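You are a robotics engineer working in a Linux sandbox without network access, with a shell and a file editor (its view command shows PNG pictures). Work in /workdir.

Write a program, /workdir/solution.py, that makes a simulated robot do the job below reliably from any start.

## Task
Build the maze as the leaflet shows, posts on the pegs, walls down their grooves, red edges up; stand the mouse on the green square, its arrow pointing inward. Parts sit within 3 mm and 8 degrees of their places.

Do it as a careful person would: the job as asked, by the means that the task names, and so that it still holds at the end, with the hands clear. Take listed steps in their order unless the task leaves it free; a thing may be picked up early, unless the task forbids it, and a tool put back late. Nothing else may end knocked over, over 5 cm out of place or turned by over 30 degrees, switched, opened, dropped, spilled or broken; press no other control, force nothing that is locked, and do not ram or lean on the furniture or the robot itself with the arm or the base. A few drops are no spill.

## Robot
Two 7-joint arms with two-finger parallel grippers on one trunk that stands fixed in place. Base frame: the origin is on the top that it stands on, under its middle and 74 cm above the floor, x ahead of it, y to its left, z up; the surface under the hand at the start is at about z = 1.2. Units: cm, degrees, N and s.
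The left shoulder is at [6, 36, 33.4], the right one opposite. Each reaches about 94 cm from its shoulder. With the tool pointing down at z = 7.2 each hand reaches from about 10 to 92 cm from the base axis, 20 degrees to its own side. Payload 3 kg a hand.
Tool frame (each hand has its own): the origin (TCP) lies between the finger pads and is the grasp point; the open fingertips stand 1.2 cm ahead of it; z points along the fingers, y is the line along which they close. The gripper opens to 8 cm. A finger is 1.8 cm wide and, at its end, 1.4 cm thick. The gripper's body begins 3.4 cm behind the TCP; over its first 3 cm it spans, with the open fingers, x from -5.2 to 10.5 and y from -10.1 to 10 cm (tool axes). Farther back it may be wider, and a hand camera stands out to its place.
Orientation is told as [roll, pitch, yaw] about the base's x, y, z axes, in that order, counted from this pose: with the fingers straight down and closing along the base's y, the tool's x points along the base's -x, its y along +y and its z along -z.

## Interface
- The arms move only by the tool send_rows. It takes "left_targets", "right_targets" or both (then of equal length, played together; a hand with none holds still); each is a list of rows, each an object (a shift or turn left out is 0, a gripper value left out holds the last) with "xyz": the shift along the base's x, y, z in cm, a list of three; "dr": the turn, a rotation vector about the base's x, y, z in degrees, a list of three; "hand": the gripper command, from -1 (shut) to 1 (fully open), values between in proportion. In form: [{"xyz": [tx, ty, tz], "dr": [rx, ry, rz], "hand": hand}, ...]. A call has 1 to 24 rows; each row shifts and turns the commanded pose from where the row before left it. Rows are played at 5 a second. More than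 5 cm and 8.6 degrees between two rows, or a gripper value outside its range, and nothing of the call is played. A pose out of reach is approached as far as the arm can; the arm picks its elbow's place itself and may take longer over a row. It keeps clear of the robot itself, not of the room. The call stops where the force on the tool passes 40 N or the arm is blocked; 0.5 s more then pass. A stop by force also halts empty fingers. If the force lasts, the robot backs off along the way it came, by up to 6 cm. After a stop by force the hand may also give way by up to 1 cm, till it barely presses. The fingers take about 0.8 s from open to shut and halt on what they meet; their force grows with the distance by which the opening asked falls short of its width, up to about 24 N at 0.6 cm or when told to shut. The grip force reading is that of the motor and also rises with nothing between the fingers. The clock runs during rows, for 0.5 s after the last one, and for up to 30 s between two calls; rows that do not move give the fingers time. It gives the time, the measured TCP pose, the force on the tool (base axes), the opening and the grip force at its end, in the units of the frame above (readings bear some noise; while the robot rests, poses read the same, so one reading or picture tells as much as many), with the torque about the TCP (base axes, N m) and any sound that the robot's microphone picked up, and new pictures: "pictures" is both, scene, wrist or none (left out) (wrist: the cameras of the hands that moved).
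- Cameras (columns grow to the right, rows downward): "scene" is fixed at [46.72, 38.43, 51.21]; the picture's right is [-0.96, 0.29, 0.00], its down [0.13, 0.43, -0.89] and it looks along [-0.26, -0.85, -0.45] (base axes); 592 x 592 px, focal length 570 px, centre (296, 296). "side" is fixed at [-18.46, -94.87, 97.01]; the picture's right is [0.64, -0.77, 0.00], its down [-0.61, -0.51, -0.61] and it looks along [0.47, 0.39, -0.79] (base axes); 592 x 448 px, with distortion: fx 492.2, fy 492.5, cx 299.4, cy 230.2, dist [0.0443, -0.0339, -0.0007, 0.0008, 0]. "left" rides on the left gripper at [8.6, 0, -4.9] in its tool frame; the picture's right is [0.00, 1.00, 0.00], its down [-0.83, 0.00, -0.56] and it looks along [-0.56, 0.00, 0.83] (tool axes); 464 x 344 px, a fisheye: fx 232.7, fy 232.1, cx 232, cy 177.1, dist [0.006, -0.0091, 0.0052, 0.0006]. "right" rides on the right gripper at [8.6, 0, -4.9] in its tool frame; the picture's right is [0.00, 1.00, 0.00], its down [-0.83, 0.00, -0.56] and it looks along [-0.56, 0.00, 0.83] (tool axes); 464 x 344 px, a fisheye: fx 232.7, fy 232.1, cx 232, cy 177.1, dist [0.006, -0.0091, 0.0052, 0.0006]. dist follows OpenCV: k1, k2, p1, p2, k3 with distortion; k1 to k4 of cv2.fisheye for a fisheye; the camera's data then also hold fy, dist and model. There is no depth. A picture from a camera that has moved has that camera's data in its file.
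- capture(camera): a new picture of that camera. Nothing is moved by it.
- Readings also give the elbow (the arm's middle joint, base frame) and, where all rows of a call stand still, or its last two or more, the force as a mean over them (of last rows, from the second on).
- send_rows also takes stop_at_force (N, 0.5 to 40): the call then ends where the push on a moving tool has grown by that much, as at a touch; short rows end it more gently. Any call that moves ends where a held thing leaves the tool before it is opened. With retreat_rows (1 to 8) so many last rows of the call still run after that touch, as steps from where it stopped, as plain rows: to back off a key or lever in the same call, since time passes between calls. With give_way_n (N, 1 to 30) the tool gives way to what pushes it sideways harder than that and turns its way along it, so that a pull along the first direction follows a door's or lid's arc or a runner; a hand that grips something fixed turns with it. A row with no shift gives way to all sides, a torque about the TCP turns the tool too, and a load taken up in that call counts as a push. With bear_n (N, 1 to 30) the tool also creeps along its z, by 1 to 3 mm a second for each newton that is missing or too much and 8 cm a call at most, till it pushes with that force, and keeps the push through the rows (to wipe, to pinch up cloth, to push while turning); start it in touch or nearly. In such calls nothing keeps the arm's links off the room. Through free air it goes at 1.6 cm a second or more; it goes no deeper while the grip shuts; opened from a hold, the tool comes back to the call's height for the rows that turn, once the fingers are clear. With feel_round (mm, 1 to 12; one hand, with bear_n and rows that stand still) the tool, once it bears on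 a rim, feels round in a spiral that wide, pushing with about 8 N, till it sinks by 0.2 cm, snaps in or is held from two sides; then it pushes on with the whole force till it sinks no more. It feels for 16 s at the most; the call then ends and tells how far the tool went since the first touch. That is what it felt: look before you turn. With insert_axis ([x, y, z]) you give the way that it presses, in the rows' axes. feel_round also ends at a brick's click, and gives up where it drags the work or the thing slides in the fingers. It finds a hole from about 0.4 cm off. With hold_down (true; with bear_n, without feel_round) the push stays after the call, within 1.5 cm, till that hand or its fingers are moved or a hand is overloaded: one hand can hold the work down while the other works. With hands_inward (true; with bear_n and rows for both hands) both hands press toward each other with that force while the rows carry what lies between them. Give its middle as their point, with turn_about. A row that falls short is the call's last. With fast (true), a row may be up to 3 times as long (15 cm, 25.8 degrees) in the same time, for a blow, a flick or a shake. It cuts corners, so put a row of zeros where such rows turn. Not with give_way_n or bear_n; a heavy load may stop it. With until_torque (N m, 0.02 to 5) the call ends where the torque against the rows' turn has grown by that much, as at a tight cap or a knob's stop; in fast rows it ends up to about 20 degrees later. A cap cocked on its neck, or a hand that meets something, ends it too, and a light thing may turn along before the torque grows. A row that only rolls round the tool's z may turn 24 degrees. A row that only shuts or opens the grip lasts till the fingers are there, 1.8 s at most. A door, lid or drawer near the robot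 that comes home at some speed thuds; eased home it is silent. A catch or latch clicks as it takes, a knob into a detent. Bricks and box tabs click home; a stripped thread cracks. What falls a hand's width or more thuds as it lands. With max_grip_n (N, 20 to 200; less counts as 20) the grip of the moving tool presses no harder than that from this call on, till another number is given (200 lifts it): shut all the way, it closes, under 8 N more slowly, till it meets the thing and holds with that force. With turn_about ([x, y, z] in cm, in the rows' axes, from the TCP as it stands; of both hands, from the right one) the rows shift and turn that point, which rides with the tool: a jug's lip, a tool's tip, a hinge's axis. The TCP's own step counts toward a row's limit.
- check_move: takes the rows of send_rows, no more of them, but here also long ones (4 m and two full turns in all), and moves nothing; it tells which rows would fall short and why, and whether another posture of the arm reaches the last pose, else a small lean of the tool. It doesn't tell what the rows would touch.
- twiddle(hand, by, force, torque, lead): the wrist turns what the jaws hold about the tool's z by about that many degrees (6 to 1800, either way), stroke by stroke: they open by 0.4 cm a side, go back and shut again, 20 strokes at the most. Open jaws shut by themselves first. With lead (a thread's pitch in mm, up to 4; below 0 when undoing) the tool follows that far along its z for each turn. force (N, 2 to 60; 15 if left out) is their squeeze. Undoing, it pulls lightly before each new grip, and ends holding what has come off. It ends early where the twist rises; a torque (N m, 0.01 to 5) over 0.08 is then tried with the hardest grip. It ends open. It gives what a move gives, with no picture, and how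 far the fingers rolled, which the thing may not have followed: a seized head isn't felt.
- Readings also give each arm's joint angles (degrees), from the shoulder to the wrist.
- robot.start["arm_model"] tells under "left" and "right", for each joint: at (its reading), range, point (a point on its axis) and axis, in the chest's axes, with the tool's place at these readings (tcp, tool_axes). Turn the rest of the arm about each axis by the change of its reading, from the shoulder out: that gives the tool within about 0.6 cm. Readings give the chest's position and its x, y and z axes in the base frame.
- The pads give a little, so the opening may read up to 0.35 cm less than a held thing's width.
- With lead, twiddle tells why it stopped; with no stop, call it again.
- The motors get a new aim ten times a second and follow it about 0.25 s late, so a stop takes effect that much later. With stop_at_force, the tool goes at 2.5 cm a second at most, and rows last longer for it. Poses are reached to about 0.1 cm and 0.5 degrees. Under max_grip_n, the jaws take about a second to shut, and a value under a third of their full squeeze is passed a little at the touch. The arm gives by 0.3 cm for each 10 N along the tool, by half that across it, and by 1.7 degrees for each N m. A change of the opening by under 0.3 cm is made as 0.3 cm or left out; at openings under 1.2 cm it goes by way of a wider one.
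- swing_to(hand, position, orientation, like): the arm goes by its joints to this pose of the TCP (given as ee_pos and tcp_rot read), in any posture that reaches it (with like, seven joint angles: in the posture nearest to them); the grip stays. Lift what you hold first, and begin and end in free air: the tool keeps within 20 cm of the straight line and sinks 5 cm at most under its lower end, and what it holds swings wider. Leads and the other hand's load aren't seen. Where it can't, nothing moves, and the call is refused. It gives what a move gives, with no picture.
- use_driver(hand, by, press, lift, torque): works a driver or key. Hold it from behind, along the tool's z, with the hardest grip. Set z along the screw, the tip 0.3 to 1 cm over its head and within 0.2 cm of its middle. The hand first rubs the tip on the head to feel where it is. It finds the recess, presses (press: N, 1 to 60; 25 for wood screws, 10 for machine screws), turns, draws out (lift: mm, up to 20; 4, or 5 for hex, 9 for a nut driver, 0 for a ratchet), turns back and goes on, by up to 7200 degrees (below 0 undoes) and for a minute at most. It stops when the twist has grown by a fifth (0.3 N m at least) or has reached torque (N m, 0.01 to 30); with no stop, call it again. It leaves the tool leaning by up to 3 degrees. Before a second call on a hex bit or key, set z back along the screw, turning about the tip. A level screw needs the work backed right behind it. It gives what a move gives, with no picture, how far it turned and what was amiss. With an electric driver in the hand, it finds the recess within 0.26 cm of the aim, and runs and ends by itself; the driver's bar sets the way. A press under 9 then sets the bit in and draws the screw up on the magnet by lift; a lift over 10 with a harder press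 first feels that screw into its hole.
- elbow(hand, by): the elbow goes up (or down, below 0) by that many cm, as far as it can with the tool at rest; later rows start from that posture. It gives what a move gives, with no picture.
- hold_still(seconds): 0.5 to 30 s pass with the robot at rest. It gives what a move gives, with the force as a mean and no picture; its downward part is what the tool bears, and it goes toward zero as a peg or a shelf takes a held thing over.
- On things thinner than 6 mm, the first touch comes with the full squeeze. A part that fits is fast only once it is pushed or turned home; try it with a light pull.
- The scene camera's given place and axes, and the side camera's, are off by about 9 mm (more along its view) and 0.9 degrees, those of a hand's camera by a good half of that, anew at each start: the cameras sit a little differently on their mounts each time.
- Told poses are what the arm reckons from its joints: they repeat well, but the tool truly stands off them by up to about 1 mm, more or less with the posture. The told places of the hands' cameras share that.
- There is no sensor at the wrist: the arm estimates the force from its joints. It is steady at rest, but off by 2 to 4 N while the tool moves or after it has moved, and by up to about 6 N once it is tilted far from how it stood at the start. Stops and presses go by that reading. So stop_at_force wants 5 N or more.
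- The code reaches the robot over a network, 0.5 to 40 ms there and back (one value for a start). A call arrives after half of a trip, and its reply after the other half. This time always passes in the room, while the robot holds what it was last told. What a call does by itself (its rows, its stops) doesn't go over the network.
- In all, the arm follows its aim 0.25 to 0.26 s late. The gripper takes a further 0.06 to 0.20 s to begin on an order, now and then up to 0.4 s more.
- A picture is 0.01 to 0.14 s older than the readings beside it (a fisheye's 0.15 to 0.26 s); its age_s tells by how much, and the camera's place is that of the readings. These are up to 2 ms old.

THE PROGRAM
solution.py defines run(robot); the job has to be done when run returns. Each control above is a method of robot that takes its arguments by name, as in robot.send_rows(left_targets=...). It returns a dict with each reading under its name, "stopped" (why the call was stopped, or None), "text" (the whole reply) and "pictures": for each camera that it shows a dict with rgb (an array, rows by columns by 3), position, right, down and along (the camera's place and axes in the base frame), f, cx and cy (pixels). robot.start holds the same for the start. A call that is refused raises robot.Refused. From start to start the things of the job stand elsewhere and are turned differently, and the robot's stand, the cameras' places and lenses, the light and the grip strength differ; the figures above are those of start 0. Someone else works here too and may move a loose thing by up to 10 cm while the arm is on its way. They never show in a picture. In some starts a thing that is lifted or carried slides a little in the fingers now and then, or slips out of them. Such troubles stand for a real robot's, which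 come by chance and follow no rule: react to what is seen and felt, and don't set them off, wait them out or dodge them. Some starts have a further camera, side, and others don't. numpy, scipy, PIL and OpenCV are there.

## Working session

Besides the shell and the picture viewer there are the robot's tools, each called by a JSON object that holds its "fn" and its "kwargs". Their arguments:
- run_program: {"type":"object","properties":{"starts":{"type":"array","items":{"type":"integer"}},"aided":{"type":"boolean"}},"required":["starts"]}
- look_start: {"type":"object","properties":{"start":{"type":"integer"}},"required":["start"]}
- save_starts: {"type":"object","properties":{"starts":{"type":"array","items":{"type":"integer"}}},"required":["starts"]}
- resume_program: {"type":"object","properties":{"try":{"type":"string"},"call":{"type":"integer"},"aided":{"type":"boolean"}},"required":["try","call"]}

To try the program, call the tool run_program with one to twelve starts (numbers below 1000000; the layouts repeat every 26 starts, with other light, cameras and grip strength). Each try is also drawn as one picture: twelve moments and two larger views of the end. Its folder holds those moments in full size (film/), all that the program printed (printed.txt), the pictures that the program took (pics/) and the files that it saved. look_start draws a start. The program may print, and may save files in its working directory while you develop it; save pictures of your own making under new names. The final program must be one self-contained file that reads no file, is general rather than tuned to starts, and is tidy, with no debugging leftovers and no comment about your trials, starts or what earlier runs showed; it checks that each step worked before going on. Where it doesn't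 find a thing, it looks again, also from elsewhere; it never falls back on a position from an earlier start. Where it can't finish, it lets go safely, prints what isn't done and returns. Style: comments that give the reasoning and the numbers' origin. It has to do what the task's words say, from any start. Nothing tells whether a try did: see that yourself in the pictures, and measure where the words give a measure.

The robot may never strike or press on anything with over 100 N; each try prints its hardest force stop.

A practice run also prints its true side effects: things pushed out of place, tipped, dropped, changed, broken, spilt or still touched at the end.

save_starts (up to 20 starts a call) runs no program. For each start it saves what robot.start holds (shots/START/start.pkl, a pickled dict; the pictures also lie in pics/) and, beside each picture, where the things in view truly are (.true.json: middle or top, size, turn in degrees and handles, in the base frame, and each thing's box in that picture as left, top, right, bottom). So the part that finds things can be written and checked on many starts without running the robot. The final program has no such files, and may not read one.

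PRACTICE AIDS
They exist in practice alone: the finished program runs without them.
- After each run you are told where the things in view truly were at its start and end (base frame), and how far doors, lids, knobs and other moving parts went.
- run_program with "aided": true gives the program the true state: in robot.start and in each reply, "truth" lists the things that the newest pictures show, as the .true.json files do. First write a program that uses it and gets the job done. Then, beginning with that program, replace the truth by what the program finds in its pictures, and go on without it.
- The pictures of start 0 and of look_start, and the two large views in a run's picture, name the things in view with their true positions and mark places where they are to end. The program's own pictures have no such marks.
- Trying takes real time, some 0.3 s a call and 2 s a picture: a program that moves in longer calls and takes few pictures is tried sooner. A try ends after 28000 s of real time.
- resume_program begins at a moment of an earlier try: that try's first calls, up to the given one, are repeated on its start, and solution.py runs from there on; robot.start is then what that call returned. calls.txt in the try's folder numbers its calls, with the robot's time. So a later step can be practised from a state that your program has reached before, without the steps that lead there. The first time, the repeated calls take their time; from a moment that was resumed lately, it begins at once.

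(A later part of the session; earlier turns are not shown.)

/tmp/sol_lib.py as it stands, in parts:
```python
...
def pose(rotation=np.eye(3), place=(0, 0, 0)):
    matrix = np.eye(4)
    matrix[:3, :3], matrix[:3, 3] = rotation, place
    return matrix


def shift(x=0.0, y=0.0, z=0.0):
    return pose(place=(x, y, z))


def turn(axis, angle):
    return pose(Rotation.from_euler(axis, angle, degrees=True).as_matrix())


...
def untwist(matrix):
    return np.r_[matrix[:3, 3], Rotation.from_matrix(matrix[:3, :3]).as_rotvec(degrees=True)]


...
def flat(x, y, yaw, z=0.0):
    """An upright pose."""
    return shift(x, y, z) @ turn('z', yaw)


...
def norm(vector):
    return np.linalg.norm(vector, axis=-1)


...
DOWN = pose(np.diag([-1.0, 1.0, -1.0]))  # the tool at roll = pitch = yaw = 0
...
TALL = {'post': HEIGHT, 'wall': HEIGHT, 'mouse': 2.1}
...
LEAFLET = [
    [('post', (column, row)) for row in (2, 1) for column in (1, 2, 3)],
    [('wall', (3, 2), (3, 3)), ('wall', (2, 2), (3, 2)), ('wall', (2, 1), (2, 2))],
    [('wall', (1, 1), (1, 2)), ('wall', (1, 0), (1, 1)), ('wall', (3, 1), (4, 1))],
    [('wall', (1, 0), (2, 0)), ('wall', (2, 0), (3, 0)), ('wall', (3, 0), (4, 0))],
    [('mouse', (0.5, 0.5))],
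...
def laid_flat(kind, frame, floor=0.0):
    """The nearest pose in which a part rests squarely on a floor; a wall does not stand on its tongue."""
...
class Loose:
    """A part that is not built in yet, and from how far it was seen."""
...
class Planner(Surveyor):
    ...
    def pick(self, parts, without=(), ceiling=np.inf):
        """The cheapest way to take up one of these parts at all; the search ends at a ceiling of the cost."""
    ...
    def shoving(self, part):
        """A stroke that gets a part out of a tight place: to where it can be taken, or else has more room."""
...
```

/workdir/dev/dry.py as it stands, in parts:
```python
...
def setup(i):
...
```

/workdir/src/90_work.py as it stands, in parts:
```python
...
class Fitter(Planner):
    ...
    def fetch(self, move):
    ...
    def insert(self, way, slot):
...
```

View /tmp/m.png

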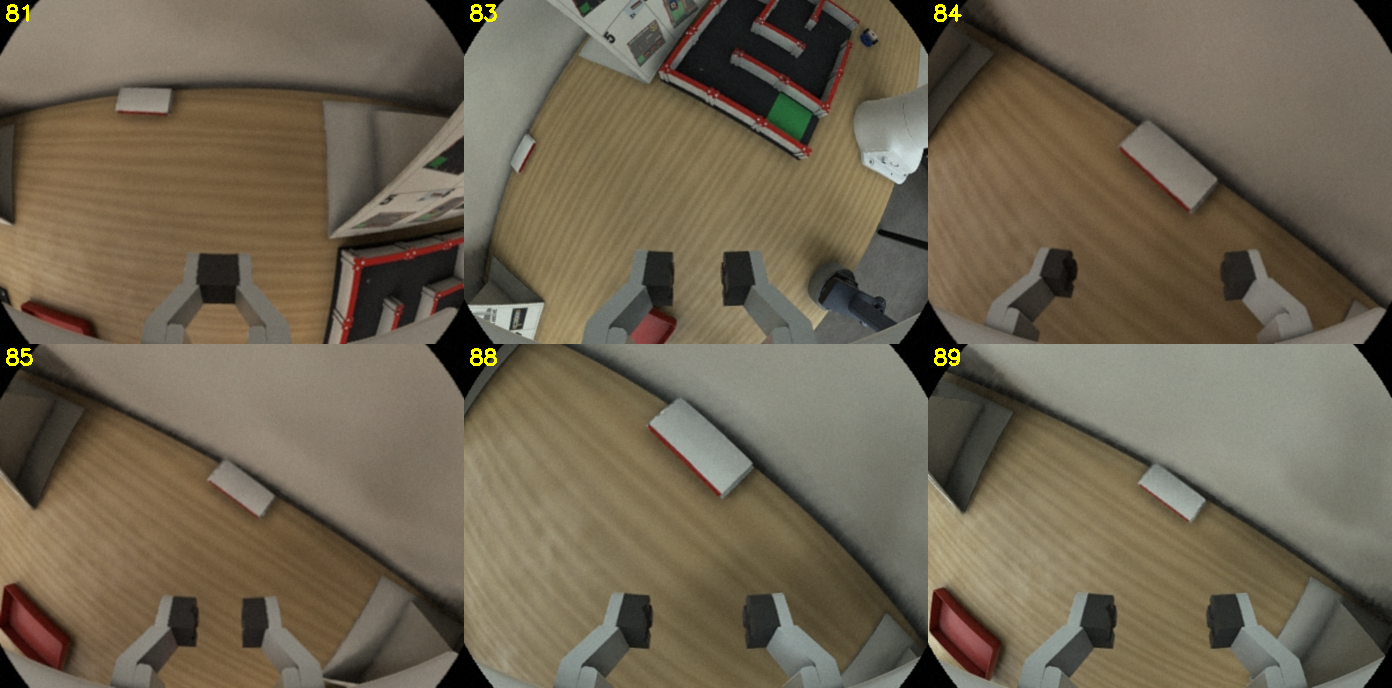

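```bash
cd /workdir && cat src/80_plan.py; cat dev/nook.py
```

```text
# ---------------------------------------------------------------------------
# Grips
# ---------------------------------------------------------------------------

HOVER = 6.5  # over a grip's pose: a held part's foot then passes 1.7 cm over the rim
SLACK = 0.7  # how much wider than a part the fingers open to let it go
STAND_OFF = 15.0  # how far from the part a hand begins and ends a handover


def tip_depth(tilt, roll=0):
    """How far the lowest corner of a pad lies under the TCP."""
    return 1.2 * np.cos(np.radians(tilt)) + 0.9 * abs(np.sin(np.radians(tilt))) + abs(roll) / 20


@functools.cache
def on_its_tips(tilt, roll):
    """The pose of a tool that stands on the lowest corners of its shut fingers."""
    tool = turn('x', roll) @ turn('y', tilt) @ DOWN
    corners = apply(tool, list(itertools.product((-0.9, 0.9), (-1.4, 1.4), (1.2,))))
    return pose(place=-corners[corners[:, 2] < corners[:, 2].min() + 0.01].mean(0)) @ tool


class Grip:
    """How a hand holds a part. The TCP is at base in the part's frame, whose y is the line on
    which the fingers close; the hand is tilted about that line (above 0 the camera goes up).
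    Where nothing else reaches, it may come rolled and skewed; the closing pads then turn
    the part to suit them. up is upward in the part's frame."""

    def __init__(self, kind, base, tilt=0, roll=0, skew=0, cost=0, up=Z):
        self.kind, self.base, self.upright = kind, base, base[2, 2] > 0.99
        # A hand is tilted far to reach in beside an arm's base, so it comes and goes on a slant.
        self.out = up + 0.6 * (tilt > 30) * (base @ turn('z', skew))[:3, 0]
        self.skewed = skew != 0
        self.holding = base @ turn('y', tilt) @ DOWN
        coming = base @ turn('z', skew) @ turn('x', roll) @ turn('y', tilt) @ DOWN
        low, high = self.between(self.holding, (0,), 0)
        self.width = high - low
        # The fingers pass the part with 0.5 cm to spare, all the way down.
        low, high = self.between(coming, np.arange(0, HEIGHT, 0.6), 0.25)
        self.coming, self.opening = coming @ shift(y=(low + high) / 2), high - low + 1.0
        self.cost = cost + abs(tilt) / 30 + abs(roll) / 15 + abs(skew) / 20
        self.name = (base[:3, 3].round(1).tolist(), base[:3, 1].round().tolist(), round(tilt), round(roll), round(skew)) #DEV

    def between(self, tool, heights, margin):
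        """From where to where along the closing line the part lies in the fingers' way; backward if nowhere."""
        tools = [pose(place=height * self.out) @ tool for height in heights]
        x, y, z = np.vstack([apply(inv(each), CLOUD[self.kind]) for each in tools]).T
        met = y[(np.abs(x) < 0.9 + margin) & (z < 1.2 + margin)]
        return met.min(initial=8), met.max(initial=-8)


def upright_grip(kind, offset, tilt, roll=0, skew=0):
    """The pads cover the upper half of a post or wall; a little less where the box on the hand's back comes low."""
    return Grip(kind, shift(offset, 0, 2.8 + max(tilt - 40, 0) / 100), tilt, roll, skew, abs(offset) / 3)


def mouse_grips(tilt, roll=0, skew=0):
    """By its block from before and behind, by its wheels, or from nose to tail. At the block the
    fingertips stay 0.35 cm over the chips, so as to open clear of them."""
    return [Grip('mouse', flat(x, 0, side + flip, clear + tip_depth(tilt, roll)), tilt, roll, skew, cost)
            for flip in (0, 180)
            for x, clear, side, cost in ((BLOCK_AT, 1.05, 90, 0), (BLOCK_AT, 0.5, 0, 0.3), (0, 0.17, 90, 1.5))]


def by_cost(grips):
    return sorted((grip for grip in grips if grip.width > 0.5 and grip.opening <= 8), key=lambda grip: grip.cost)


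@functools.cache
def fine_grips(kind):
    """Those that are exact enough to build with."""
    tilts = (0, 12, -10, 24)
    if kind == 'mouse':
        return by_cost(grip for tilt in tilts for grip in mouse_grips(tilt))
    if kind == 'post':
        return by_cost(upright_grip(kind, 0, tilt) for tilt in tilts)
    # A wall right before an arm's base can be put in only from the side, held by its very end.
    sideways = [(3, 36), (3.6, 48), (3.9, 60)]
    return by_cost(upright_grip(kind, *each) for each in list(itertools.product((0, 1.8, -1.8, 3), tilts)) + sideways)


@functools.cache
def rough_grips(kind):
    """All those that will do to move an upright part to a handier place."""
    dice, tilts = np.random.default_rng(0), (0, 12, -10, 24, -22, 36, 48, 60)
    if kind == 'mouse':
        return by_cost(grip for each in itertools.product(tilts, (0, 12, -12), (0, 18, -18))
                       for grip in mouse_grips(*each))
    # Tilted far, the pads reach 1.5 cm past the TCP, which may then stay short of the part.
    offsets, short, most = ((0, 1.8, -1.8, 3, -3, 3.9, -3.9), 4.4, 48) if kind == 'wall' else ((0,), 1.1, 35)
    square = list(itertools.product(offsets, tilts))
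    slanted = [(*each, dice.choice((0, dice.uniform(-26, 26))), dice.uniform(-most, most)) for each in square * 28]
    # With so little of it between them, pads that come much askew squeeze the part out.
    shallow = itertools.product((short,), (48, 60), (0,), range(-18, 19, 3))
    return by_cost(upright_grip(kind, *each) for each in itertools.chain(square, slanted, shallow))


def fallen_grips(kind, frame):
    """Grips for a part that lies anyhow: across each of its axes that is about level, as deep as may be."""
    up, grips, points = frame[2, :3], [], CLOUD[kind]
    if kind == 'mouse':
        # By its wheels, either way; its tapered nose gives a hold only from above or below.
        wheels = points[np.abs(points[:, 0] - BLOCK_AT) < BLOCK_HALF]
        lines = [(Y, AXLE, wheels, 2), (Z, AXLE, wheels, 2)] + [(X, NONE, points, 3)] * int(abs(up[2]) > 0.85)
        shares = (0,)
    else:
        lines = [(axis, HEIGHT / 2 * Z, points, 2) for axis in (X, Y, Z)[kind == 'wall':]]
        shares = (0, 0.55, -0.55, 0.8, -0.8)
    for (axis, middle, body, cost), sign in itertools.product(lines, (1, -1)):
        if abs(axis @ up) > 0.75:
            continue
        along = np.cross(sign * axis, up) / norm(np.cross(axis, up))
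        level = pose(np.array([along, sign * axis, np.cross(along, sign * axis)]).T, middle)
        x, _, z = apply(inv(level), body).T
        slope = np.degrees(np.arcsin(sign * axis @ up))
        rolls = (0, 14, -14) if abs(slope) < 8 else (0, -slope / 2, -slope)
        for share, tilt, roll, depth in itertools.product(shares, (0, 20, -16, 36), rolls, (2, 1.4, 0.83, 0.6)):
            offset = share * x.max()
            height = z[np.abs(x - offset) < 0.6].max() - depth + tip_depth(tilt)
            grips.append(Grip(kind, level @ shift(offset, 0, height), tilt, roll, 0,
                              cost + 2.5 * max(1.4 - depth, 0) + abs(share), up))
    return by_cost(grips)


@functools.lru_cache(500)
def taking_grips(given):
    """The upright grips by which the other hand can take over a part that one holds by the
    given grip, as (cost, grip)."""
    found, kind, tilts = [], given.kind, (0, 15, 30, -12, -24)
    # 0.3 cm higher than for building, which leaves the other fingers room on a post.
    grips = ([grip for tilt in tilts for grip in mouse_grips(tilt)] if kind == 'mouse' else
             [Grip(kind, turn('z', angle) @ shift(offset, 0, 3.1), tilt, cost=abs(offset) / 3) for tilt in tilts
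              for offset in ((1.8, -1.8, 3, -3, 0) if kind == 'wall' else (0,)) for angle in ALIKE[kind]])
    for grip in grips:
        moments = ([((given.holding, given.width), (shift(z=back) @ grip.holding, grip.opening + 1))
                    for back in (0, 1.5, 4, 8)]
                   + [((given.holding @ shift(z=-back), given.width + SLACK), (grip.holding, grip.width))
                      for back in (0, 1.5, 4, 8)])
        gap = np.inf
        for moment in moments:
            gap = min(gap, hands_apart(*moment)) if gap > 0.2 else 0
        if gap > 0.2:
            found.append((grip.cost / 2 + 3 * max(0.9 - gap, 0), grip))
    return sorted(found, key=lambda each: each[0])


# ---------------------------------------------------------------------------
# Choosing a part, an arm and a grip
# ---------------------------------------------------------------------------

class Way:
    """A straight way down for a hand that stands at tool in a part's frame, upright or along out in that
    frame. Of the part's like poses it takes the one that suits the arm best; it may have to end short of it."""

    def __init__(self, space, frame, tool, opening, turns=(0,), shorts=(0,), out=None):
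        self.arm, self.cost, self.frame, self.postures, self.short = space.arm, np.inf, frame, [], 0
        for short, angle in itertools.product(shorts, turns):
            if short < self.cost:
                turned = frame @ turn('z', angle)
                up = Z if out is None else turned[:3, :3] @ out
                # On a slant, the hand may meet things that are clear of it at either end.
                heights = (short, HOVER / 2, HOVER) if norm(up[:2]) < 0.1 else np.linspace(short, HOVER, 7)
                line = [pose(place=height * up) @ turned @ tool for height in heights]
                cost, postures = space.descent(line, self.arm.hand(opening))
                if cost + short < self.cost:
                    self.cost, self.frame, self.postures, self.short = cost + short, turned, postures, short
        self.end = shift(z=self.short) @ self.frame @ tool


class Move:
    """What is done next with a part. The hand goes down the way fetch. With a grip it takes the part,
    to a slot if there is a way bring; without one it makes a stroke, from beside the part or on its top."""

    def __init__(self, cost=np.inf, part=None, fetch=None, grip=None, bring=None, stroke=None, beside=False):
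        self.cost, self.part, self.fetch, self.grip, self.bring = cost, part, fetch, grip, bring
        self.stroke, self.beside = stroke, beside


class Planner(Surveyor):

    def way_to_part(self, space, part, grip):
        turns = ALIKE[part.kind] if part.upright else (0,)
        if grip.skewed:
            # The pads must not swing the part toward a base's bulge: a standing one wedges fast under it.
            swing, least = untwist(grip.coming @ inv(grip.holding)), self.room.off_feet(outline(part.kind, part.frame))
            swung = np.vstack([outline(part.kind, twist(share * swing)) for share in (0.3, 0.6, 1)])
            turns = [angle for angle in turns
                     if self.room.off_feet(apply(part.frame @ turn('z', angle), swung)) > min(least, 0.5)]
        return Way(space, part.frame, grip.coming, grip.opening, turns, out=grip.out)

    def way_to_slot(self, space, slot, tool, width):
        # A wall that is well in its grooves may be let go early; it slides down by itself.
        shorts = (0, 0.8, 1.4, 2.0) if slot[0] == 'wall' else (0,)
        return Way(space, self.room.board @ seat(slot), tool, width + SLACK, ALIKE[slot[0]], shorts)

    def direct(self, slot, parts, without=(), known=None):
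        """The cheapest move of one of these parts straight into a slot. The ways to the slot are kept in known."""
        best, known = Move(), {} if known is None else known
        parts = [part for part in parts if part.upright and part.kind == slot[0]]
        for arm in sorted(self.arms, key=self.handicap):
            space = self.space(arm, without)
            for grip in fine_grips(slot[0]):
                cost = self.handicap(arm) + grip.cost
                if cost >= best.cost or not parts:
                    break
                if (arm, grip) not in known:
                    known[arm, grip] = self.way_to_slot(space, slot, grip.holding, grip.width)
                bring = known[arm, grip]
                for part in parts:
                    if cost + bring.cost < best.cost:
                        fetch = self.way_to_part(space, part, grip)
                        if cost + bring.cost + fetch.cost < best.cost:
                            best = Move(cost + bring.cost + fetch.cost, part, fetch, grip, bring)
        return best

    def pick(self, parts, without=(), ceiling=np.inf):
        """The cheapest way to take up one of these parts at all; the search ends at a ceiling of the cost."""
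        best = Move(ceiling)
        for part in parts:
            grips = rough_grips(part.kind) if part.upright else fallen_grips(part.kind, part.frame)
            for arm in self.arms:
                space = self.space(arm, without)
                for grip in grips:
                    cost = self.handicap(arm) + grip.cost
                    if cost >= best.cost:
                        break
                    fetch = self.way_to_part(space, part, grip)
                    cost += fetch.cost
                    if cost < best.cost and not grip.upright:
                        # What the other hand cannot take over will have to be laid down and taken again.
                        cost += min((each for each, _ in taking_grips(grip)), default=6)
                    if cost < best.cost:
                        best = Move(cost, part, fetch, grip)
        return best

    def touch(self, part, points, stroke=NONE, beside=False):
        """The cheapest way to bring the tips of the shut fingers to one of these points, on a part's
        top or beside it, and to make a stroke from there. The earlier points are preferred."""
        best = Move()
        spaces = [(self.space(arm, [] if beside else [part]), self.space(arm, [part])) for arm in self.arms]
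        yaws = np.degrees(np.arctan2(stroke[1], stroke[0])) + np.arange(0, 360, 90 if beside else 30)
        choices = itertools.product((0, 15, -15), (0, 20, 40, 50, 60), enumerate(points), spaces, yaws)
        for roll, tilt, (rank, point), (first, later), yaw in choices:
            # On a part's top, the edge of a tilted finger slips more readily than its flat end.
            cost = self.handicap(first.arm) + (tilt / (28 if beside else 22)) ** 2 + abs(roll) / 7 + rank / 4
            ways, worst = [], 0
            for place in np.linspace(point, point + stroke, 1 + int(np.ceil(norm(stroke) / 1.5))):
                if cost + worst < best.cost:
                    frame = flat(*place[:2], yaw, place[2])
                    ways.append(Way(later if ways else first, frame, on_its_tips(tilt, roll), 0))
                    worst = max(worst, ways[-1].cost)
            if cost + worst < best.cost:
                best = Move(cost + worst, part, ways[0], stroke=stroke, beside=beside)
        return best

    def slides(self, part):
        """The shifts that a part is free to make on its floor, as (cost, shift); the roomier their end the better."""
        room, options, on_board = self.room, [], self.room.on_board(part.middle)
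        around = Boxes(room.things([part])[int(on_board):] + room.blockers())
        bodies = Boxes(room.fixtures())
        points = apply(part.frame, CLOUD[part.kind][::5])

        def gap(slide):
            return min(around.distance(points + slide).min(), room.off_feet(points + slide) - 0.3)

        least = min(gap(NONE), 0.2) - 0.1
        for heading in np.arange(0, 360, 11.25):
            ahead = apply(turn('z', yaw_of(part.frame) + heading), X)
            # A standing wall is so narrow that it topples if it is dragged more than about 25 degrees off its line.
            across = abs(part.frame[:3, 1] @ ahead) * (part.upright and part.kind == 'wall')
            for length in itertools.takewhile(lambda length: gap(length * ahead) > least, np.arange(0.5, 12.5, 0.5)):
                end = part.middle + length * ahead
                if length in (1.5, 3, 5, 8, 12) and (room.on_board(end) if on_board else room.on_table(end)):
                    # In a corridor all places seem alike, so those near where a part was stuck count less.
                    roominess = (min(gap(length * ahead), 4) + min(bodies.distance(end), 15) / 3
                                 - sum(max(3 - norm(end - nook) / 2.5, 0) for nook in room.nooks))
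                    options.append((length / 10 + (10 if across > 0.42 else 3 * across) - roominess, length * ahead))
        return sorted(options, key=lambda option: option[0])

    def strokes(self, part, beside):
        """The pushes from beside a part, or else the drags by its top, the most promising first;
        as (move, the part's pose after it)."""
        points, floor = apply(part.frame, CLOUD[part.kind]), self.room.floor(part.middle)
        # Dragged, it follows best if pressed in its middle; of a wall only an end may be within reach.
        offsets = {'post': (0,), 'wall': (0, 2, -2, 3.6, -3.6), 'mouse': (BLOCK_AT,)}[part.kind]
        spots = apply(part.frame, [(x, 0, TALL[part.kind] / 2) for x in offsets])
        tops = [np.r_[spot[:2], points[norm(points[:, :2] - spot[:2]) < 0.9, 2].max()] for spot in spots]
        for cost, slide in self.slides(part)[:40]:
            # For a push the tips come down 2.1 cm behind the part, 0.7 cm clear of it.
            ahead = slide / norm(slide)
            behind = part.middle + (((points - part.middle) @ ahead).min() - 2.1) * ahead
            starts = [np.r_[(behind + aside * np.cross(Z, ahead))[:2], floor + height]
                      for height in ((0.3, 1.7) if points[:, 2].max() > floor + 3 else (0.3,))
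                      for aside in (0, 0.5, -0.5)]
            move = self.touch(part, starts, slide + 0.7 * ahead, beside) if beside else self.touch(part, tops, slide)
            if move.part:
                move.cost += cost + 2 * (not beside)  # a push is surer
                yield move, laid_flat(part.kind, pose(place=slide) @ part.frame, floor)

    def shoving(self, part):
        """A stroke that gets a part out of a tight place: to where it can be taken, or else has more room."""
        best = Move()
        strokes = (itertools.islice(self.strokes(part, beside), 6) for beside in (True, False))
        for move, frame in itertools.chain(*strokes):
            if move.cost < best.cost:
                there = Loose(part.kind, frame)
                onward = self.pick([there], [part], min(best.cost - move.cost, 6 if there.upright else 16))
                move.cost += onward.cost if onward.part else 20
                best = min(best, move, key=lambda each: each.cost)
        return best

    def moves(self, slot):
        """Moves toward filling a slot, in the order of preference; some may be impossible."""
        room = self.room
        parts = [part for part in room.loose if part.kind == slot[0]]
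        others = [part for part in room.loose if part.kind != slot[0]]
        # What has fallen on the board is easiest to get at before more walls stand,
        # and a wall in the open side would fence in what is right before it.
        front = slot[0] == 'wall' and slot[1][1] == slot[2][1] == 0
        strays = [part for part in room.loose
                  if room.on_board(part.middle) or front and apart(part.frame, room.board @ seat(slot)) < 8]
        yield self.direct(slot, [part for part in strays if room.on_board(part.middle)], strays)
        yield self.pick(strays)
        yield from map(self.shoving, strays)
        yield self.direct(slot, parts)
        yield from (self.shoving(part) for part in parts if part.escapes > 3)
        yield self.pick(parts)
        # Parts of other kinds may stand in the way.
        hemmed = self.pick(parts, others).part
        for other in sorted(others, key=lambda other: apart(other.frame, hemmed.frame))[:3] if hemmed else ():
            yield self.pick([other])
        yield from map(self.shoving, parts)

    def order(self, step):
        """A step's slots, those nearest to an arm's base first: the hand has least room there."""
        return sorted(step, key=lambda slot: min(apart(self.room.board @ seat(slot), pose(place=arm.shoulder))
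                                                 for arm in self.arms))

    # -- where a held part can go --

    def spots(self):
        """Free places on the table beside and before the board, the roomiest first."""
        things = Boxes(self.room.things() + self.room.blockers())
        spots = [self.room.board @ shift(x, y) for x in range(-20, 9, 4) for y in range(-44, 45, 4)]
        spots = [(min(things.distance(spot[:3, 3] + Z), self.room.off_feet(spot[:3, 3])), spot)
                 for spot in spots if self.room.on_table(spot[:3, 3])]
        return [spot for room, spot in sorted(spots, key=lambda each: -each[0]) if room > 5.5]

    def staging(self, arm, rest, slot):
        """The way down to a free spot for the held part, resting at rest; or None. A part
        for the slot should be able to go into it from there."""
        held, space, known, options = arm.held, self.space(arm), {}, []
        for spot in self.spots():
            for yaw in range(0, 360, 45):
                way = Way(space, spot @ turn('z', yaw) @ rest, inv(held.frame), held.width + SLACK)
                if way.cost < np.inf:
                    part = Loose(held.kind, way.frame)
                    onward = self.direct(slot, [part], known=known).cost if part.upright and held.kind == slot[0] else 0
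                    options.append((way.cost + min(onward, 100), way))
            if sum(cost < 100 for cost, _ in options) > 20 or len(options) > 200:
                break
        return min(options, key=lambda option: option[0])[1] if options else None

    def meeting(self, giver):
        """Where the other hand can take over the giver's part: its grip, and the postures
        of the giver and of the taker at STAND_OFF; or None."""
        taker, holding, best = self.other(giver), inv(giver.held.frame), (np.inf, None)
        give_space, take_space = self.space(giver), self.space(taker)
        dice = np.random.default_rng(len(self.room.mishaps))
        for grip_cost, grip in taking_grips(giver.held.grip)[:6]:
            # Both hands point down as well as they can, each from its own side.
            ahead, across = grip.holding[:3, 2] + holding[:3, 2], grip.holding[:3, 2] - holding[:3, 2]
            level = Rotation.align_vectors([np.sign(giver.shoulder[1]) * Y, -Z], [across, ahead + 0.01], [np.inf, 1])[0]
            for _ in range(60):
                middle, askew = dice.uniform((26, -32, 15), (46, 32, 27)), dice.normal(0, (15, 15, 35))
                frame = twist(np.r_[middle, askew]) @ pose(level.as_matrix()) @ shift(z=-HEIGHT / 2)
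                # A part that fell from here would be harder to get off the board than off the table.
                cost = grip_cost + middle[2] / 10 + self.room.on_board(middle) + max(2 * (frame @ holding)[2, 2] + 1, 0)
                line = [frame @ holding @ shift(z=-back) for back in (STAND_OFF, STAND_OFF / 2, 0)]
                give_cost, gives = give_space.descent(line, giver.shape(), ALOFT)
                if cost + give_cost < best[0]:
                    line = [frame @ shift(z=back) @ grip.holding for back in (0, STAND_OFF / 2, STAND_OFF)]
                    take_cost, takes = take_space.descent(line, taker.hand(grip.opening), ALOFT)
                    if cost + give_cost + take_cost < best[0]:
                        takes = takes[Space(self.room, taker, gives[0]).link_gaps(takes) > STAND_OFF / 3]
                        if len(takes):
                            best = cost + give_cost + take_cost, (grip, gives[:1], takes)
        note('meeting cost', best[0]) #DEV
        return best[1]
import sys; sys.path.insert(0,'dev')
from dry import *
def lying(kind,x,y,yaw,room):
    f=room.board@flat(x,y,yaw)@turn('x',90)@shift(z=-TALL[kind]/2)
    return laid_flat(kind,f,FLOOR)
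def trial(layout,nbuilt,kind,x,y,yaw,seed=0):
    P=setup(layout); room=P.room; rng=np.random.default_rng(seed)
    order=[s for st in LEAFLET for s in P.order(st)]
    room.built=order[:nbuilt]; slot=order[nbuilt]
    part=Loose(kind,lying(kind,x,y,yaw,room)); room.loose=[part]
    if Boxes(room.things([part])[1:]).distance(apply(part.frame,CLOUD[kind])).min()<0: return None
    t0=time.time(); out=[]
    for k in range(9):
        m=P.pick([part])
        if m.part: out.append('PICK %.0f'%m.cost); break
        m=P.shoving(part)
        if not m.part: out.append('NONE'); break
        slide=m.stroke*(1-0.7*m.beside/norm(m.stroke))*rng.uniform(0.8,1)
        room.nooks.append(part.middle); room.mishaps.append((m.fetch.arm,m.fetch.end))
        out.append(('P' if m.beside else 'D')+str(slide[:2].round().astype(int).tolist()))
        part.frame=pose(place=slide)@part.frame
    print(layout,nbuilt,kind,round(x,1),round(y,1),round(yaw),' '.join(out),'cpu %.0f'%(time.time()-t0),flush=True)
    return out
if __name__=='__main__':
    if sys.argv[1]=='a':
        trial(19,13,'wall',-1.3,14.0,-5); trial(19,13,'wall',-8,14.4,0); trial(19,14,'wall',9.6,-14.4,3); trial(6,14,'wall',-9.6,-14,90)
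    elif sys.argv[1]=='b':
        trial(19,13,'wall',9.6,-4.5,88); trial(19,14,'wall',0,4.8,0); trial(10,14,'wall',-9.6,14.4,0); trial(10,14,'wall',-9.6,-14.4,90)
    else:
        rng=np.random.default_rng(int(sys.argv[1])); n=0
        for _ in range(3000):
            r=trial(int(rng.choice([0,1,2,4,6])),int(rng.integers(9,15)),str(rng.choice(['wall','wall','post'])),rng.uniform(-13,13),rng.uniform(-18,18),rng.uniform(0,360)) 
            n+=r is not None
            if n>=int(sys.argv[2]): break
```

```bash
cd /workdir && cat src/30_view.py; cat dev/lib.py; cat dev/x12.py
```

```text
# ---------------------------------------------------------------------------
# Pictures of a hand's camera, and fitting edges to them
# ---------------------------------------------------------------------------

def camera_pose(picture):
    axes = np.array([picture['right'], picture['down'], picture['along']]).T
    return pose(Rotation.from_matrix(axes).as_matrix(), picture['position'])


def tint(rgb):
    """A channel that is 0 on wood and on all greys, high on red, low on green and yellow.

    Wood and greys span a plane in colour space, about 1.12 R - 2 G + 0.91 B = 0.
    It is fitted anew to follow the colour cast, and held near that by a weak pull."""
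    usual = np.array([1.12, -2.0, 0.91]) / norm(np.array([1.12, -2.0, 0.91]))
    colours, normal = rgb[::3, ::3].reshape(-1, 3).astype(float), usual
    for _ in range(6):
        weight = 1 / (1 + (colours @ normal / 2.5) ** 2) ** 2
        moment = (colours.T * weight) @ colours + 2e4 * (np.eye(3) - np.outer(usual, usual))
        normal = np.linalg.eigh(moment)[1][:, 0]
    return (rgb @ (normal * -2 / normal[1])).astype(np.float32)


def finger_boxes(tool, opening):
    """The fingers thicken from 1.4 cm at the pad to 2.6 cm at the root."""
    return [(tool @ turn('z', side), (-1.0, opening / 2, low), (1.0, opening / 2 + thick, high))
            for side in (0, 180) for low, high, thick in ((-0.6, 1.2, 1.4), (-3.4, -0.6, 2.6))]


class View:
    """A fisheye picture with the pose of the tool that took it."""

    def __init__(self, picture, tool, mount, opening):
        self.rgb, self.tool, self.mount, self.opening = picture['rgb'], tool, mount, opening
        self.focal = np.array([picture['f'], picture['fy']])
        self.centre = np.array([picture['cx'], picture['cy']])
        self.lens = np.r_[picture['dist'][::-1], 1]
        self.colours = cv2.GaussianBlur(self.rgb, (0, 0), 0.8).astype(float).transpose(2, 0, 1)
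        self.tint = tint(self.rgb)
        red, _, blue = self.rgb.astype(np.float32).transpose(2, 0, 1)
        # The tint is cut off just past 0, or a cap would seem wider beside the green square.
        self.channels = {RED: np.maximum(self.tint, -3), PRINT: np.maximum(-self.tint, -3),
                         BLUE: np.maximum(blue - red, -10), PALE: blue, SHADE: blue}
        # Even small, blurred caps reach a tint of 30; wood and blue stay under 12.
        self.reds = (cv2.GaussianBlur(self.tint, (0, 0), 0.8) > 20).astype(np.uint8)
        self.blues = self.colours[2] > 1.4 * self.colours[0] + 6
        # The image circle leaves the corners black.
        self.lit = cv2.erode(cv2.morphologyEx((self.rgb.max(2) > 6).astype(np.uint8), cv2.MORPH_CLOSE,
                                              np.ones((9, 9))), np.ones((7, 7)))

    @property
    def camera(self):
        return self.tool @ self.mount

    def pixels(self, points):
        """Where points, given in the camera's frame, show."""
        across = np.hypot(points[..., 0], points[..., 1]) + 1e-12
        angle = np.arctan2(across, points[..., 2])
        bent = angle * np.polyval(self.lens, np.minimum(angle, 1.3) ** 2) / across
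        return points[..., :2] * bent[..., None] * self.focal + self.centre

    def scale(self, frame):
        """Pixels to the cm at a thing."""
        return self.focal[0] / norm(frame[:3, 3] - self.camera[:3, 3])

    def project(self, points):
        return self.pixels(apply(inv(self.camera), points))

    def onto(self, pixels, height):
        """Where the rays of these pixels meet a level plane."""
        bent = (np.asarray(pixels) - self.centre) / self.focal
        radius = angle = norm(bent) + 1e-12
        for _ in range(4):
            angle = radius / np.polyval(self.lens, np.minimum(angle, 1.3) ** 2)
        rays = np.concatenate([bent * (np.sin(angle) / radius)[..., None], np.cos(angle)[..., None]], -1)
        rays, eye = rays @ self.camera[:3, :3].T, self.camera[:3, 3]
        return eye + rays * ((height - eye[2]) / np.minimum(rays[..., 2:], -1e-3))

    def patches(self, mask, height):
        """The connected patches of a mask, laid on a level plane: for each its
        pose (x along its length), its length and its width."""
        _, labels, stats, _ = cv2.connectedComponentsWithStats(mask.astype(np.uint8) & self.lit)
        for label in np.flatnonzero(stats[1:, cv2.CC_STAT_AREA] >= 8) + 1:
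            points = self.onto(np.argwhere(labels == label)[:, ::-1], height)[:, :2]
            (x, y), (length, width), yaw = cv2.minAreaRect(points.astype(np.float32))
            yield flat(x, y, yaw + 90 * (width > length)), max(length, width), min(length, width)

    @staticmethod
    def sample(image, pixels):
        pixels = pixels.astype(np.float32)
        return cv2.remap(image, pixels[..., 0], pixels[..., 1], cv2.INTER_LINEAR)

    def hand(self):
        """What shows of the hand itself: its fingers, and its body along the picture's lower edge."""
        return finger_boxes(self.tool, self.opening) + [(self.tool, (-2.2, -10.1, -11), (2.2, 10.1, -3.4))]

    def shows(self, points, blockers):
        """Which points lie within the picture with nothing before them."""
        seen = apply(inv(self.camera), points)
        inside = (seen[:, 2] > 0) & (self.sample(self.lit, self.pixels(seen)[None])[0] > 0)
        return inside & ~Boxes(self.hand() + list(blockers)).hide(self.camera[:3, 3], points, 0.12)

    def covered(self, pixels, boxes, grow):
        """Which of these pixels show one of the boxes."""
        result, ends = np.zeros(len(pixels), bool), self.onto(pixels, -1)
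        for box in boxes:
            result |= Boxes([box]).hide(self.camera[:3, 3], ends, grow)
        return result

    def trace(self, edges, frame, reach, blockers=()):
        """Looks for the edges of a thing at frame, up to reach pixels to either side.

        Returns the samples found, as (points in the thing's frame, pixels, normals
        in the picture), and how many should have shown."""
        to_camera = inv(self.camera) @ frame
        seen = moved(edges, to_camera)
        points = seen['point']
        # A white face seen edge on, within 7 degrees, is too thin to show.
        grazing = 0.12 * norm(points) * (edges['channel'] >= PALE)
        keep = ((points * seen['front']).sum(1) < -grazing) & ((points * seen['back']).sum(1) >= 0)
        keep &= self.shows(apply(frame, edges['point']), blockers)
        at = self.pixels(points)
        along = self.pixels(points + 0.01 * seen['along']) - at
        normal = np.c_[-along[:, 1], along[:, 0]] / (norm(along)[:, None] + 1e-12)
        normal *= np.sign(((self.pixels(points + 0.01 * seen['out']) - at) * normal).sum(1))[:, None]
        steps = np.arange(-reach - 2, reach + 2.01, 0.25)
        lines = at[:, None] + steps[:, None] * normal[:, None]
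        keep &= self.sample(self.lit, lines).all(1)
        if not keep.any():
            return (np.zeros((0, 3)), np.zeros((0, 2)), np.zeros((0, 2))), 0
        edges, at, normal, lines = edges[keep], at[keep], normal[keep], lines[keep]
        channel = edges['channel'][:, None]
        change = np.diff(np.choose(channel, [self.sample(image, lines) for image in self.channels.values()]))
        # The steepest fall, nearer ones preferred; then the centre of the fall round it.
        fall, middles = np.where(channel == SHADE, np.abs(change), np.maximum(-change, 0)), (steps[1:] + steps[:-1]) / 2
        smooth = cv2.GaussianBlur(fall, (9, 1), 2) * np.exp(-0.5 * (middles / reach) ** 2)
        found = middles[np.where(np.abs(middles) <= reach, smooth, 0).argmax(1)]
        for _ in range(3):
            weight = fall * np.clip(4.5 - 2 * np.abs(middles - found[:, None]), 0, 1)
            found = (weight * middles).sum(1) / (weight.sum(1) + 1e-6)
        # The grain is under 2 grey levels; the kit's edges fall by 30 and more.
        good = (weight.sum(1) > 16) & (np.abs(found) < reach)
        return (edges['point'][good], (at + found[:, None] * normal)[good], normal[good]), len(edges)

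    def misses(self, traced, to_camera):
        """By how many pixels the traced samples miss, with the thing at this pose in the camera's frame."""
        points, pixels, normals = traced
        return ((self.pixels(apply(to_camera, points)) - pixels) * normals).sum(1)


def solve(misses, start, spread, scale):
    """Robust least squares: misses(x) in pixels, good to about scale; x is
    expected within spread of 0."""
    x, spread = np.array(start, float), np.asarray(spread, float)
    for _ in range(5):
        miss = misses(x)
        slope = np.array([(misses(x + step) - miss) / 1e-3 for step in np.eye(len(x)) * 1e-3])
        weight = 1 / (1 + (miss / scale) ** 2) ** 2 / scale ** 2
        x -= np.linalg.solve((slope * weight) @ slope.T + np.diag(spread ** -2.0),
                             (slope * weight) @ miss + x / spread ** 2)
    return x


def fit(views, edges, frame, spread, reaches, blockers=()):
    """Moves a thing from frame, by about spread at the most along and about its
    own axes, till its edges meet the pictures'. Returns its pose and the share
    of the edge samples that then lie within 0.7 pixels."""
    def misses(x):
        return np.concatenate([view.misses(traced, inv(view.camera) @ frame @ twist(x))
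                               for view, (traced, _) in zip(views, traces)])

    x = np.zeros(6)
    for reach in reaches:
        traces = [view.trace(edges, frame @ twist(x), reach, blockers) for view in views]
        x = solve(misses, x, spread, max(0.4, reach / 2.5))
    return frame @ twist(x), (np.abs(misses(x)) < 0.7).sum() / max(sum(due for _, due in traces), 8)
import glob, pickle, numpy as np
from PIL import Image
def load(upto='99'):
    g={'log':lambda *a:None,'note':print,'keep':lambda *a:None,'dump':lambda *a:None}
    fs=[f for f in sorted(glob.glob('/workdir/src/*.py')) if f.split('/')[-1][:2]<=upto and 'dev' not in f.split('/')[-1]]
    src=''.join(open(f).read() for f in fs)
    open('/tmp/sol_lib.py','w').write(src)
    exec(compile(src,'/tmp/sol_lib.py','exec'),g)
    return g
def getview(G,f):
    d=pickle.load(open(f,'rb')); v=G['View'](d['pic'],d['tool'],d['mount'],d['opening']); v.d=d; return v


_DROPS=[0,0]; _insert=Fitter.insert
def _dropping(self, way, slot):
    if _DROPS[0] >= _DROPS[1]:
        return _insert(self, way, slot)
    _DROPS[0]+=1; arm=way.arm
    dice=np.random.default_rng(int(abs(self.room.board[1,3])*1000)+_DROPS[0])
    for _ in range(200):
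        p=apply(self.room.board,(dice.uniform(-14,6),dice.uniform(-10,32),dice.uniform(11,15)))
        t=pose(place=p)@turn('z',dice.uniform(-180,180))@turn('y',dice.uniform(0,70))@turn('x',dice.uniform(-35,35))@DOWN
        cost,postures=self.space(arm).descent([t],arm.shape(),1.0)
        if cost<2.5: break
    self.go(arm,postures)
    held,arm.held=arm.held,None
    note('DEV DROP',held.kind,arm.tool[:3,3].round(1))
    arm.play_rows([{'hand':1.0}]*3)
    raise Slipped(held.kind,arm.tool@held.frame)
Fitter.insert=_dropping
def _build(self):
    self.clear_hands()
    arm = self.locate_board()
    self.room.built = [s for step in LEAFLET[:4] for s in step]
    self.calibrate(arm)
    self.locate_leaflet(arm)
    self.hints.append(self.room.board[:3,3]+(0,25,0))
    self.search()
    slot=LEAFLET[4][0]
    for k in range(8):
        note('ROUND',k)
        self.fill(slot)
        if k<7:
            self.room.built.remove(slot)
            part=Loose('mouse',self.room.board@seat(slot)@turn('z',0)); part.presses=5
            part.frame=self.room.board@seat(slot)
            self.room.loose.append(part)
            _DROPS[1]+=1
Builder.build = _build
```

```bash
cd /workdir && export OMP_NUM_THREADS=1 && cat dev/dry.py | head -40; cat > dev/edge.py <<'E'
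import sys; sys.path.insert(0,'dev')
from dry import *
def lying(kind,x,y,yaw,room):
    f=room.board@flat(x,y,yaw)@turn('x',90)@shift(z=-TALL[kind]/2)
    return laid_flat(kind,f,0)
def trial(layout,kind,x,y,yaw,seed=0):
    P=setup(layout); room=P.room; rng=np.random.default_rng(seed)
    order=[s for st in LEAFLET for s in P.order(st)]
    room.built=order[:14]
    part=Loose(kind,lying(kind,x,y,yaw,room)); room.loose=[part]
    t0=time.time(); out=[]
    for k in range(6):
        m=P.pick([part])
        if m.part: out.append('PICK %.0f'%m.cost); break
        m=P.shoving(part)
        if not m.part: out.append('NONE'); break
        slide=m.stroke*(1-0.7*m.beside/norm(m.stroke))*rng.uniform(0.8,1)
        room.nooks.append(part.middle); room.mishaps.append((m.fetch.arm,m.fetch.end))
        out.append(('P' if m.beside else 'D')+str(slide[:2].round().astype(int).tolist())+str(untwist(m.fetch.end@DOWN)[3:].round()))
        part.frame=pose(place=slide)@part.frame
    print(layout,kind,round(x,1),round(y,1),round(yaw),' '.join(out),'cpu %.0f'%(time.time()-t0),flush=True)
if __name__=='__main__':
    if sys.argv[1]=='a':
        trial(14,'wall',35.9,47.6,83); trial(14,'wall',36.2,35,90); trial(14,'wall',33.5,40,0); trial(14,'post',37.3,40,90); trial(14,'post',36.2,40,0); trial(14,'wall',34,40,90); trial(14,'wall',32,40,90)
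    else:
        trial(14,'wall',36.2,-40,90); trial(14,'wall',0,-58.2,0); trial(10,'wall',0,-58.2,0);  trial(6,'wall',0,-58.2,0); trial(6,'wall',36.2,-40,90); trial(6,'wall',36.2,40,90)
E
(timeout 280 python dev/edge.py a > /tmp/a.txt 2>&1 &  timeout 280 python dev/edge.py b > /tmp/b.txt 2>&1; wait); cat /tmp/a.txt /tmp/b.txt
```

```text
import sys; sys.path.insert(0,'dev')
from feas import *
LEAF={}
try: LEAF=eval(open('dev/leaf.txt').read())
except Exception: pass
def setup(i):
    P=world(i); room=P.room
    last=[P.arms[0]]; P.last=last; P.handicap=lambda arm: 0.3*(arm is not last[0])
    for arm in P.arms: arm.reading=dict(arm.reading); arm.reading[arm.side+'_joint angles']=list(room.parked(arm))
    if i in LEAF: room.leaflet=room.board@flat(*LEAF[i])
    else:
        ys=[(inv(room.board)@p.frame)[1,3] for p in room.loose if (inv(room.board)@p.frame)[0,3]>17]
        room.leaflet=room.board@shift(18,min([0]+[y-25 for y in ys if y>0])+max([0]+[y+25 for y in ys if y<0]))
    return P
if __name__=='__main__':
  for i in map(int,sys.argv[1:]):
    P=setup(i); room=P.room; t0=time.time(); n=0
    try:
      for step in LEAFLET:
        for slot in P.order(step):
            for k in range(5):
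                c=next((m for m in P.moves(slot) if m.part),None)
                if c is None: raise Failed('none')
                n+=1; arm=P.last[0]=c.fetch.arm
                room.loose.remove(c.part); to=None
                if c.grip is None:
                    print(i,slot,'PUSH' if c.beside else 'DRAG',arm.side,c.part.kind,c.part.frame[:2,3].round(1),c.stroke.round(1),untwist(c.fetch.end@DOWN).round(1),'%.1f'%c.cost,flush=True)
                    room.loose.append(Loose(c.part.kind,pose(place=c.stroke*(1-0.7*c.beside/norm(c.stroke)))@c.part.frame)); continue
                if not c.bring:
                    arm.held=Held(c.grip,c.grip.width,c.grip.holding); to=P.staging(arm,np.eye(4),slot); arm.held=None
                    room.loose.append(Loose(c.part.kind,to.frame))
                if c.cost>5.5 or not c.bring or slot[0]=="mouse" and c.cost>1.6: print(i,slot,arm.side,c.part.kind,c.part.frame[:2,3].round(1),c.grip.name,'%.1f'%c.cost,'direct short %.1f'%c.bring.short if c.bring else 'relay %s'%to.frame[:2,3].round(),flush=True)
                if c.bring: room.built.append(slot); break
            else: raise Failed('loop')
    except Failed as e: print(i,slot,'FAILED',e,[(p.kind,p.frame[:2,3].round(1)) for p in room.loose if p.kind==slot[0]])
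    print(i,'carries',n,'cpu %.0f'%(time.time()-t0),flush=True)
14 wall 35.9 47.6 83 P[1, 1][  66.   16. -140.] NONE cpu 273
14 wall 36.2 -40 90 P[1, 1][  67.   13. -144.] NONE cpu 268
```

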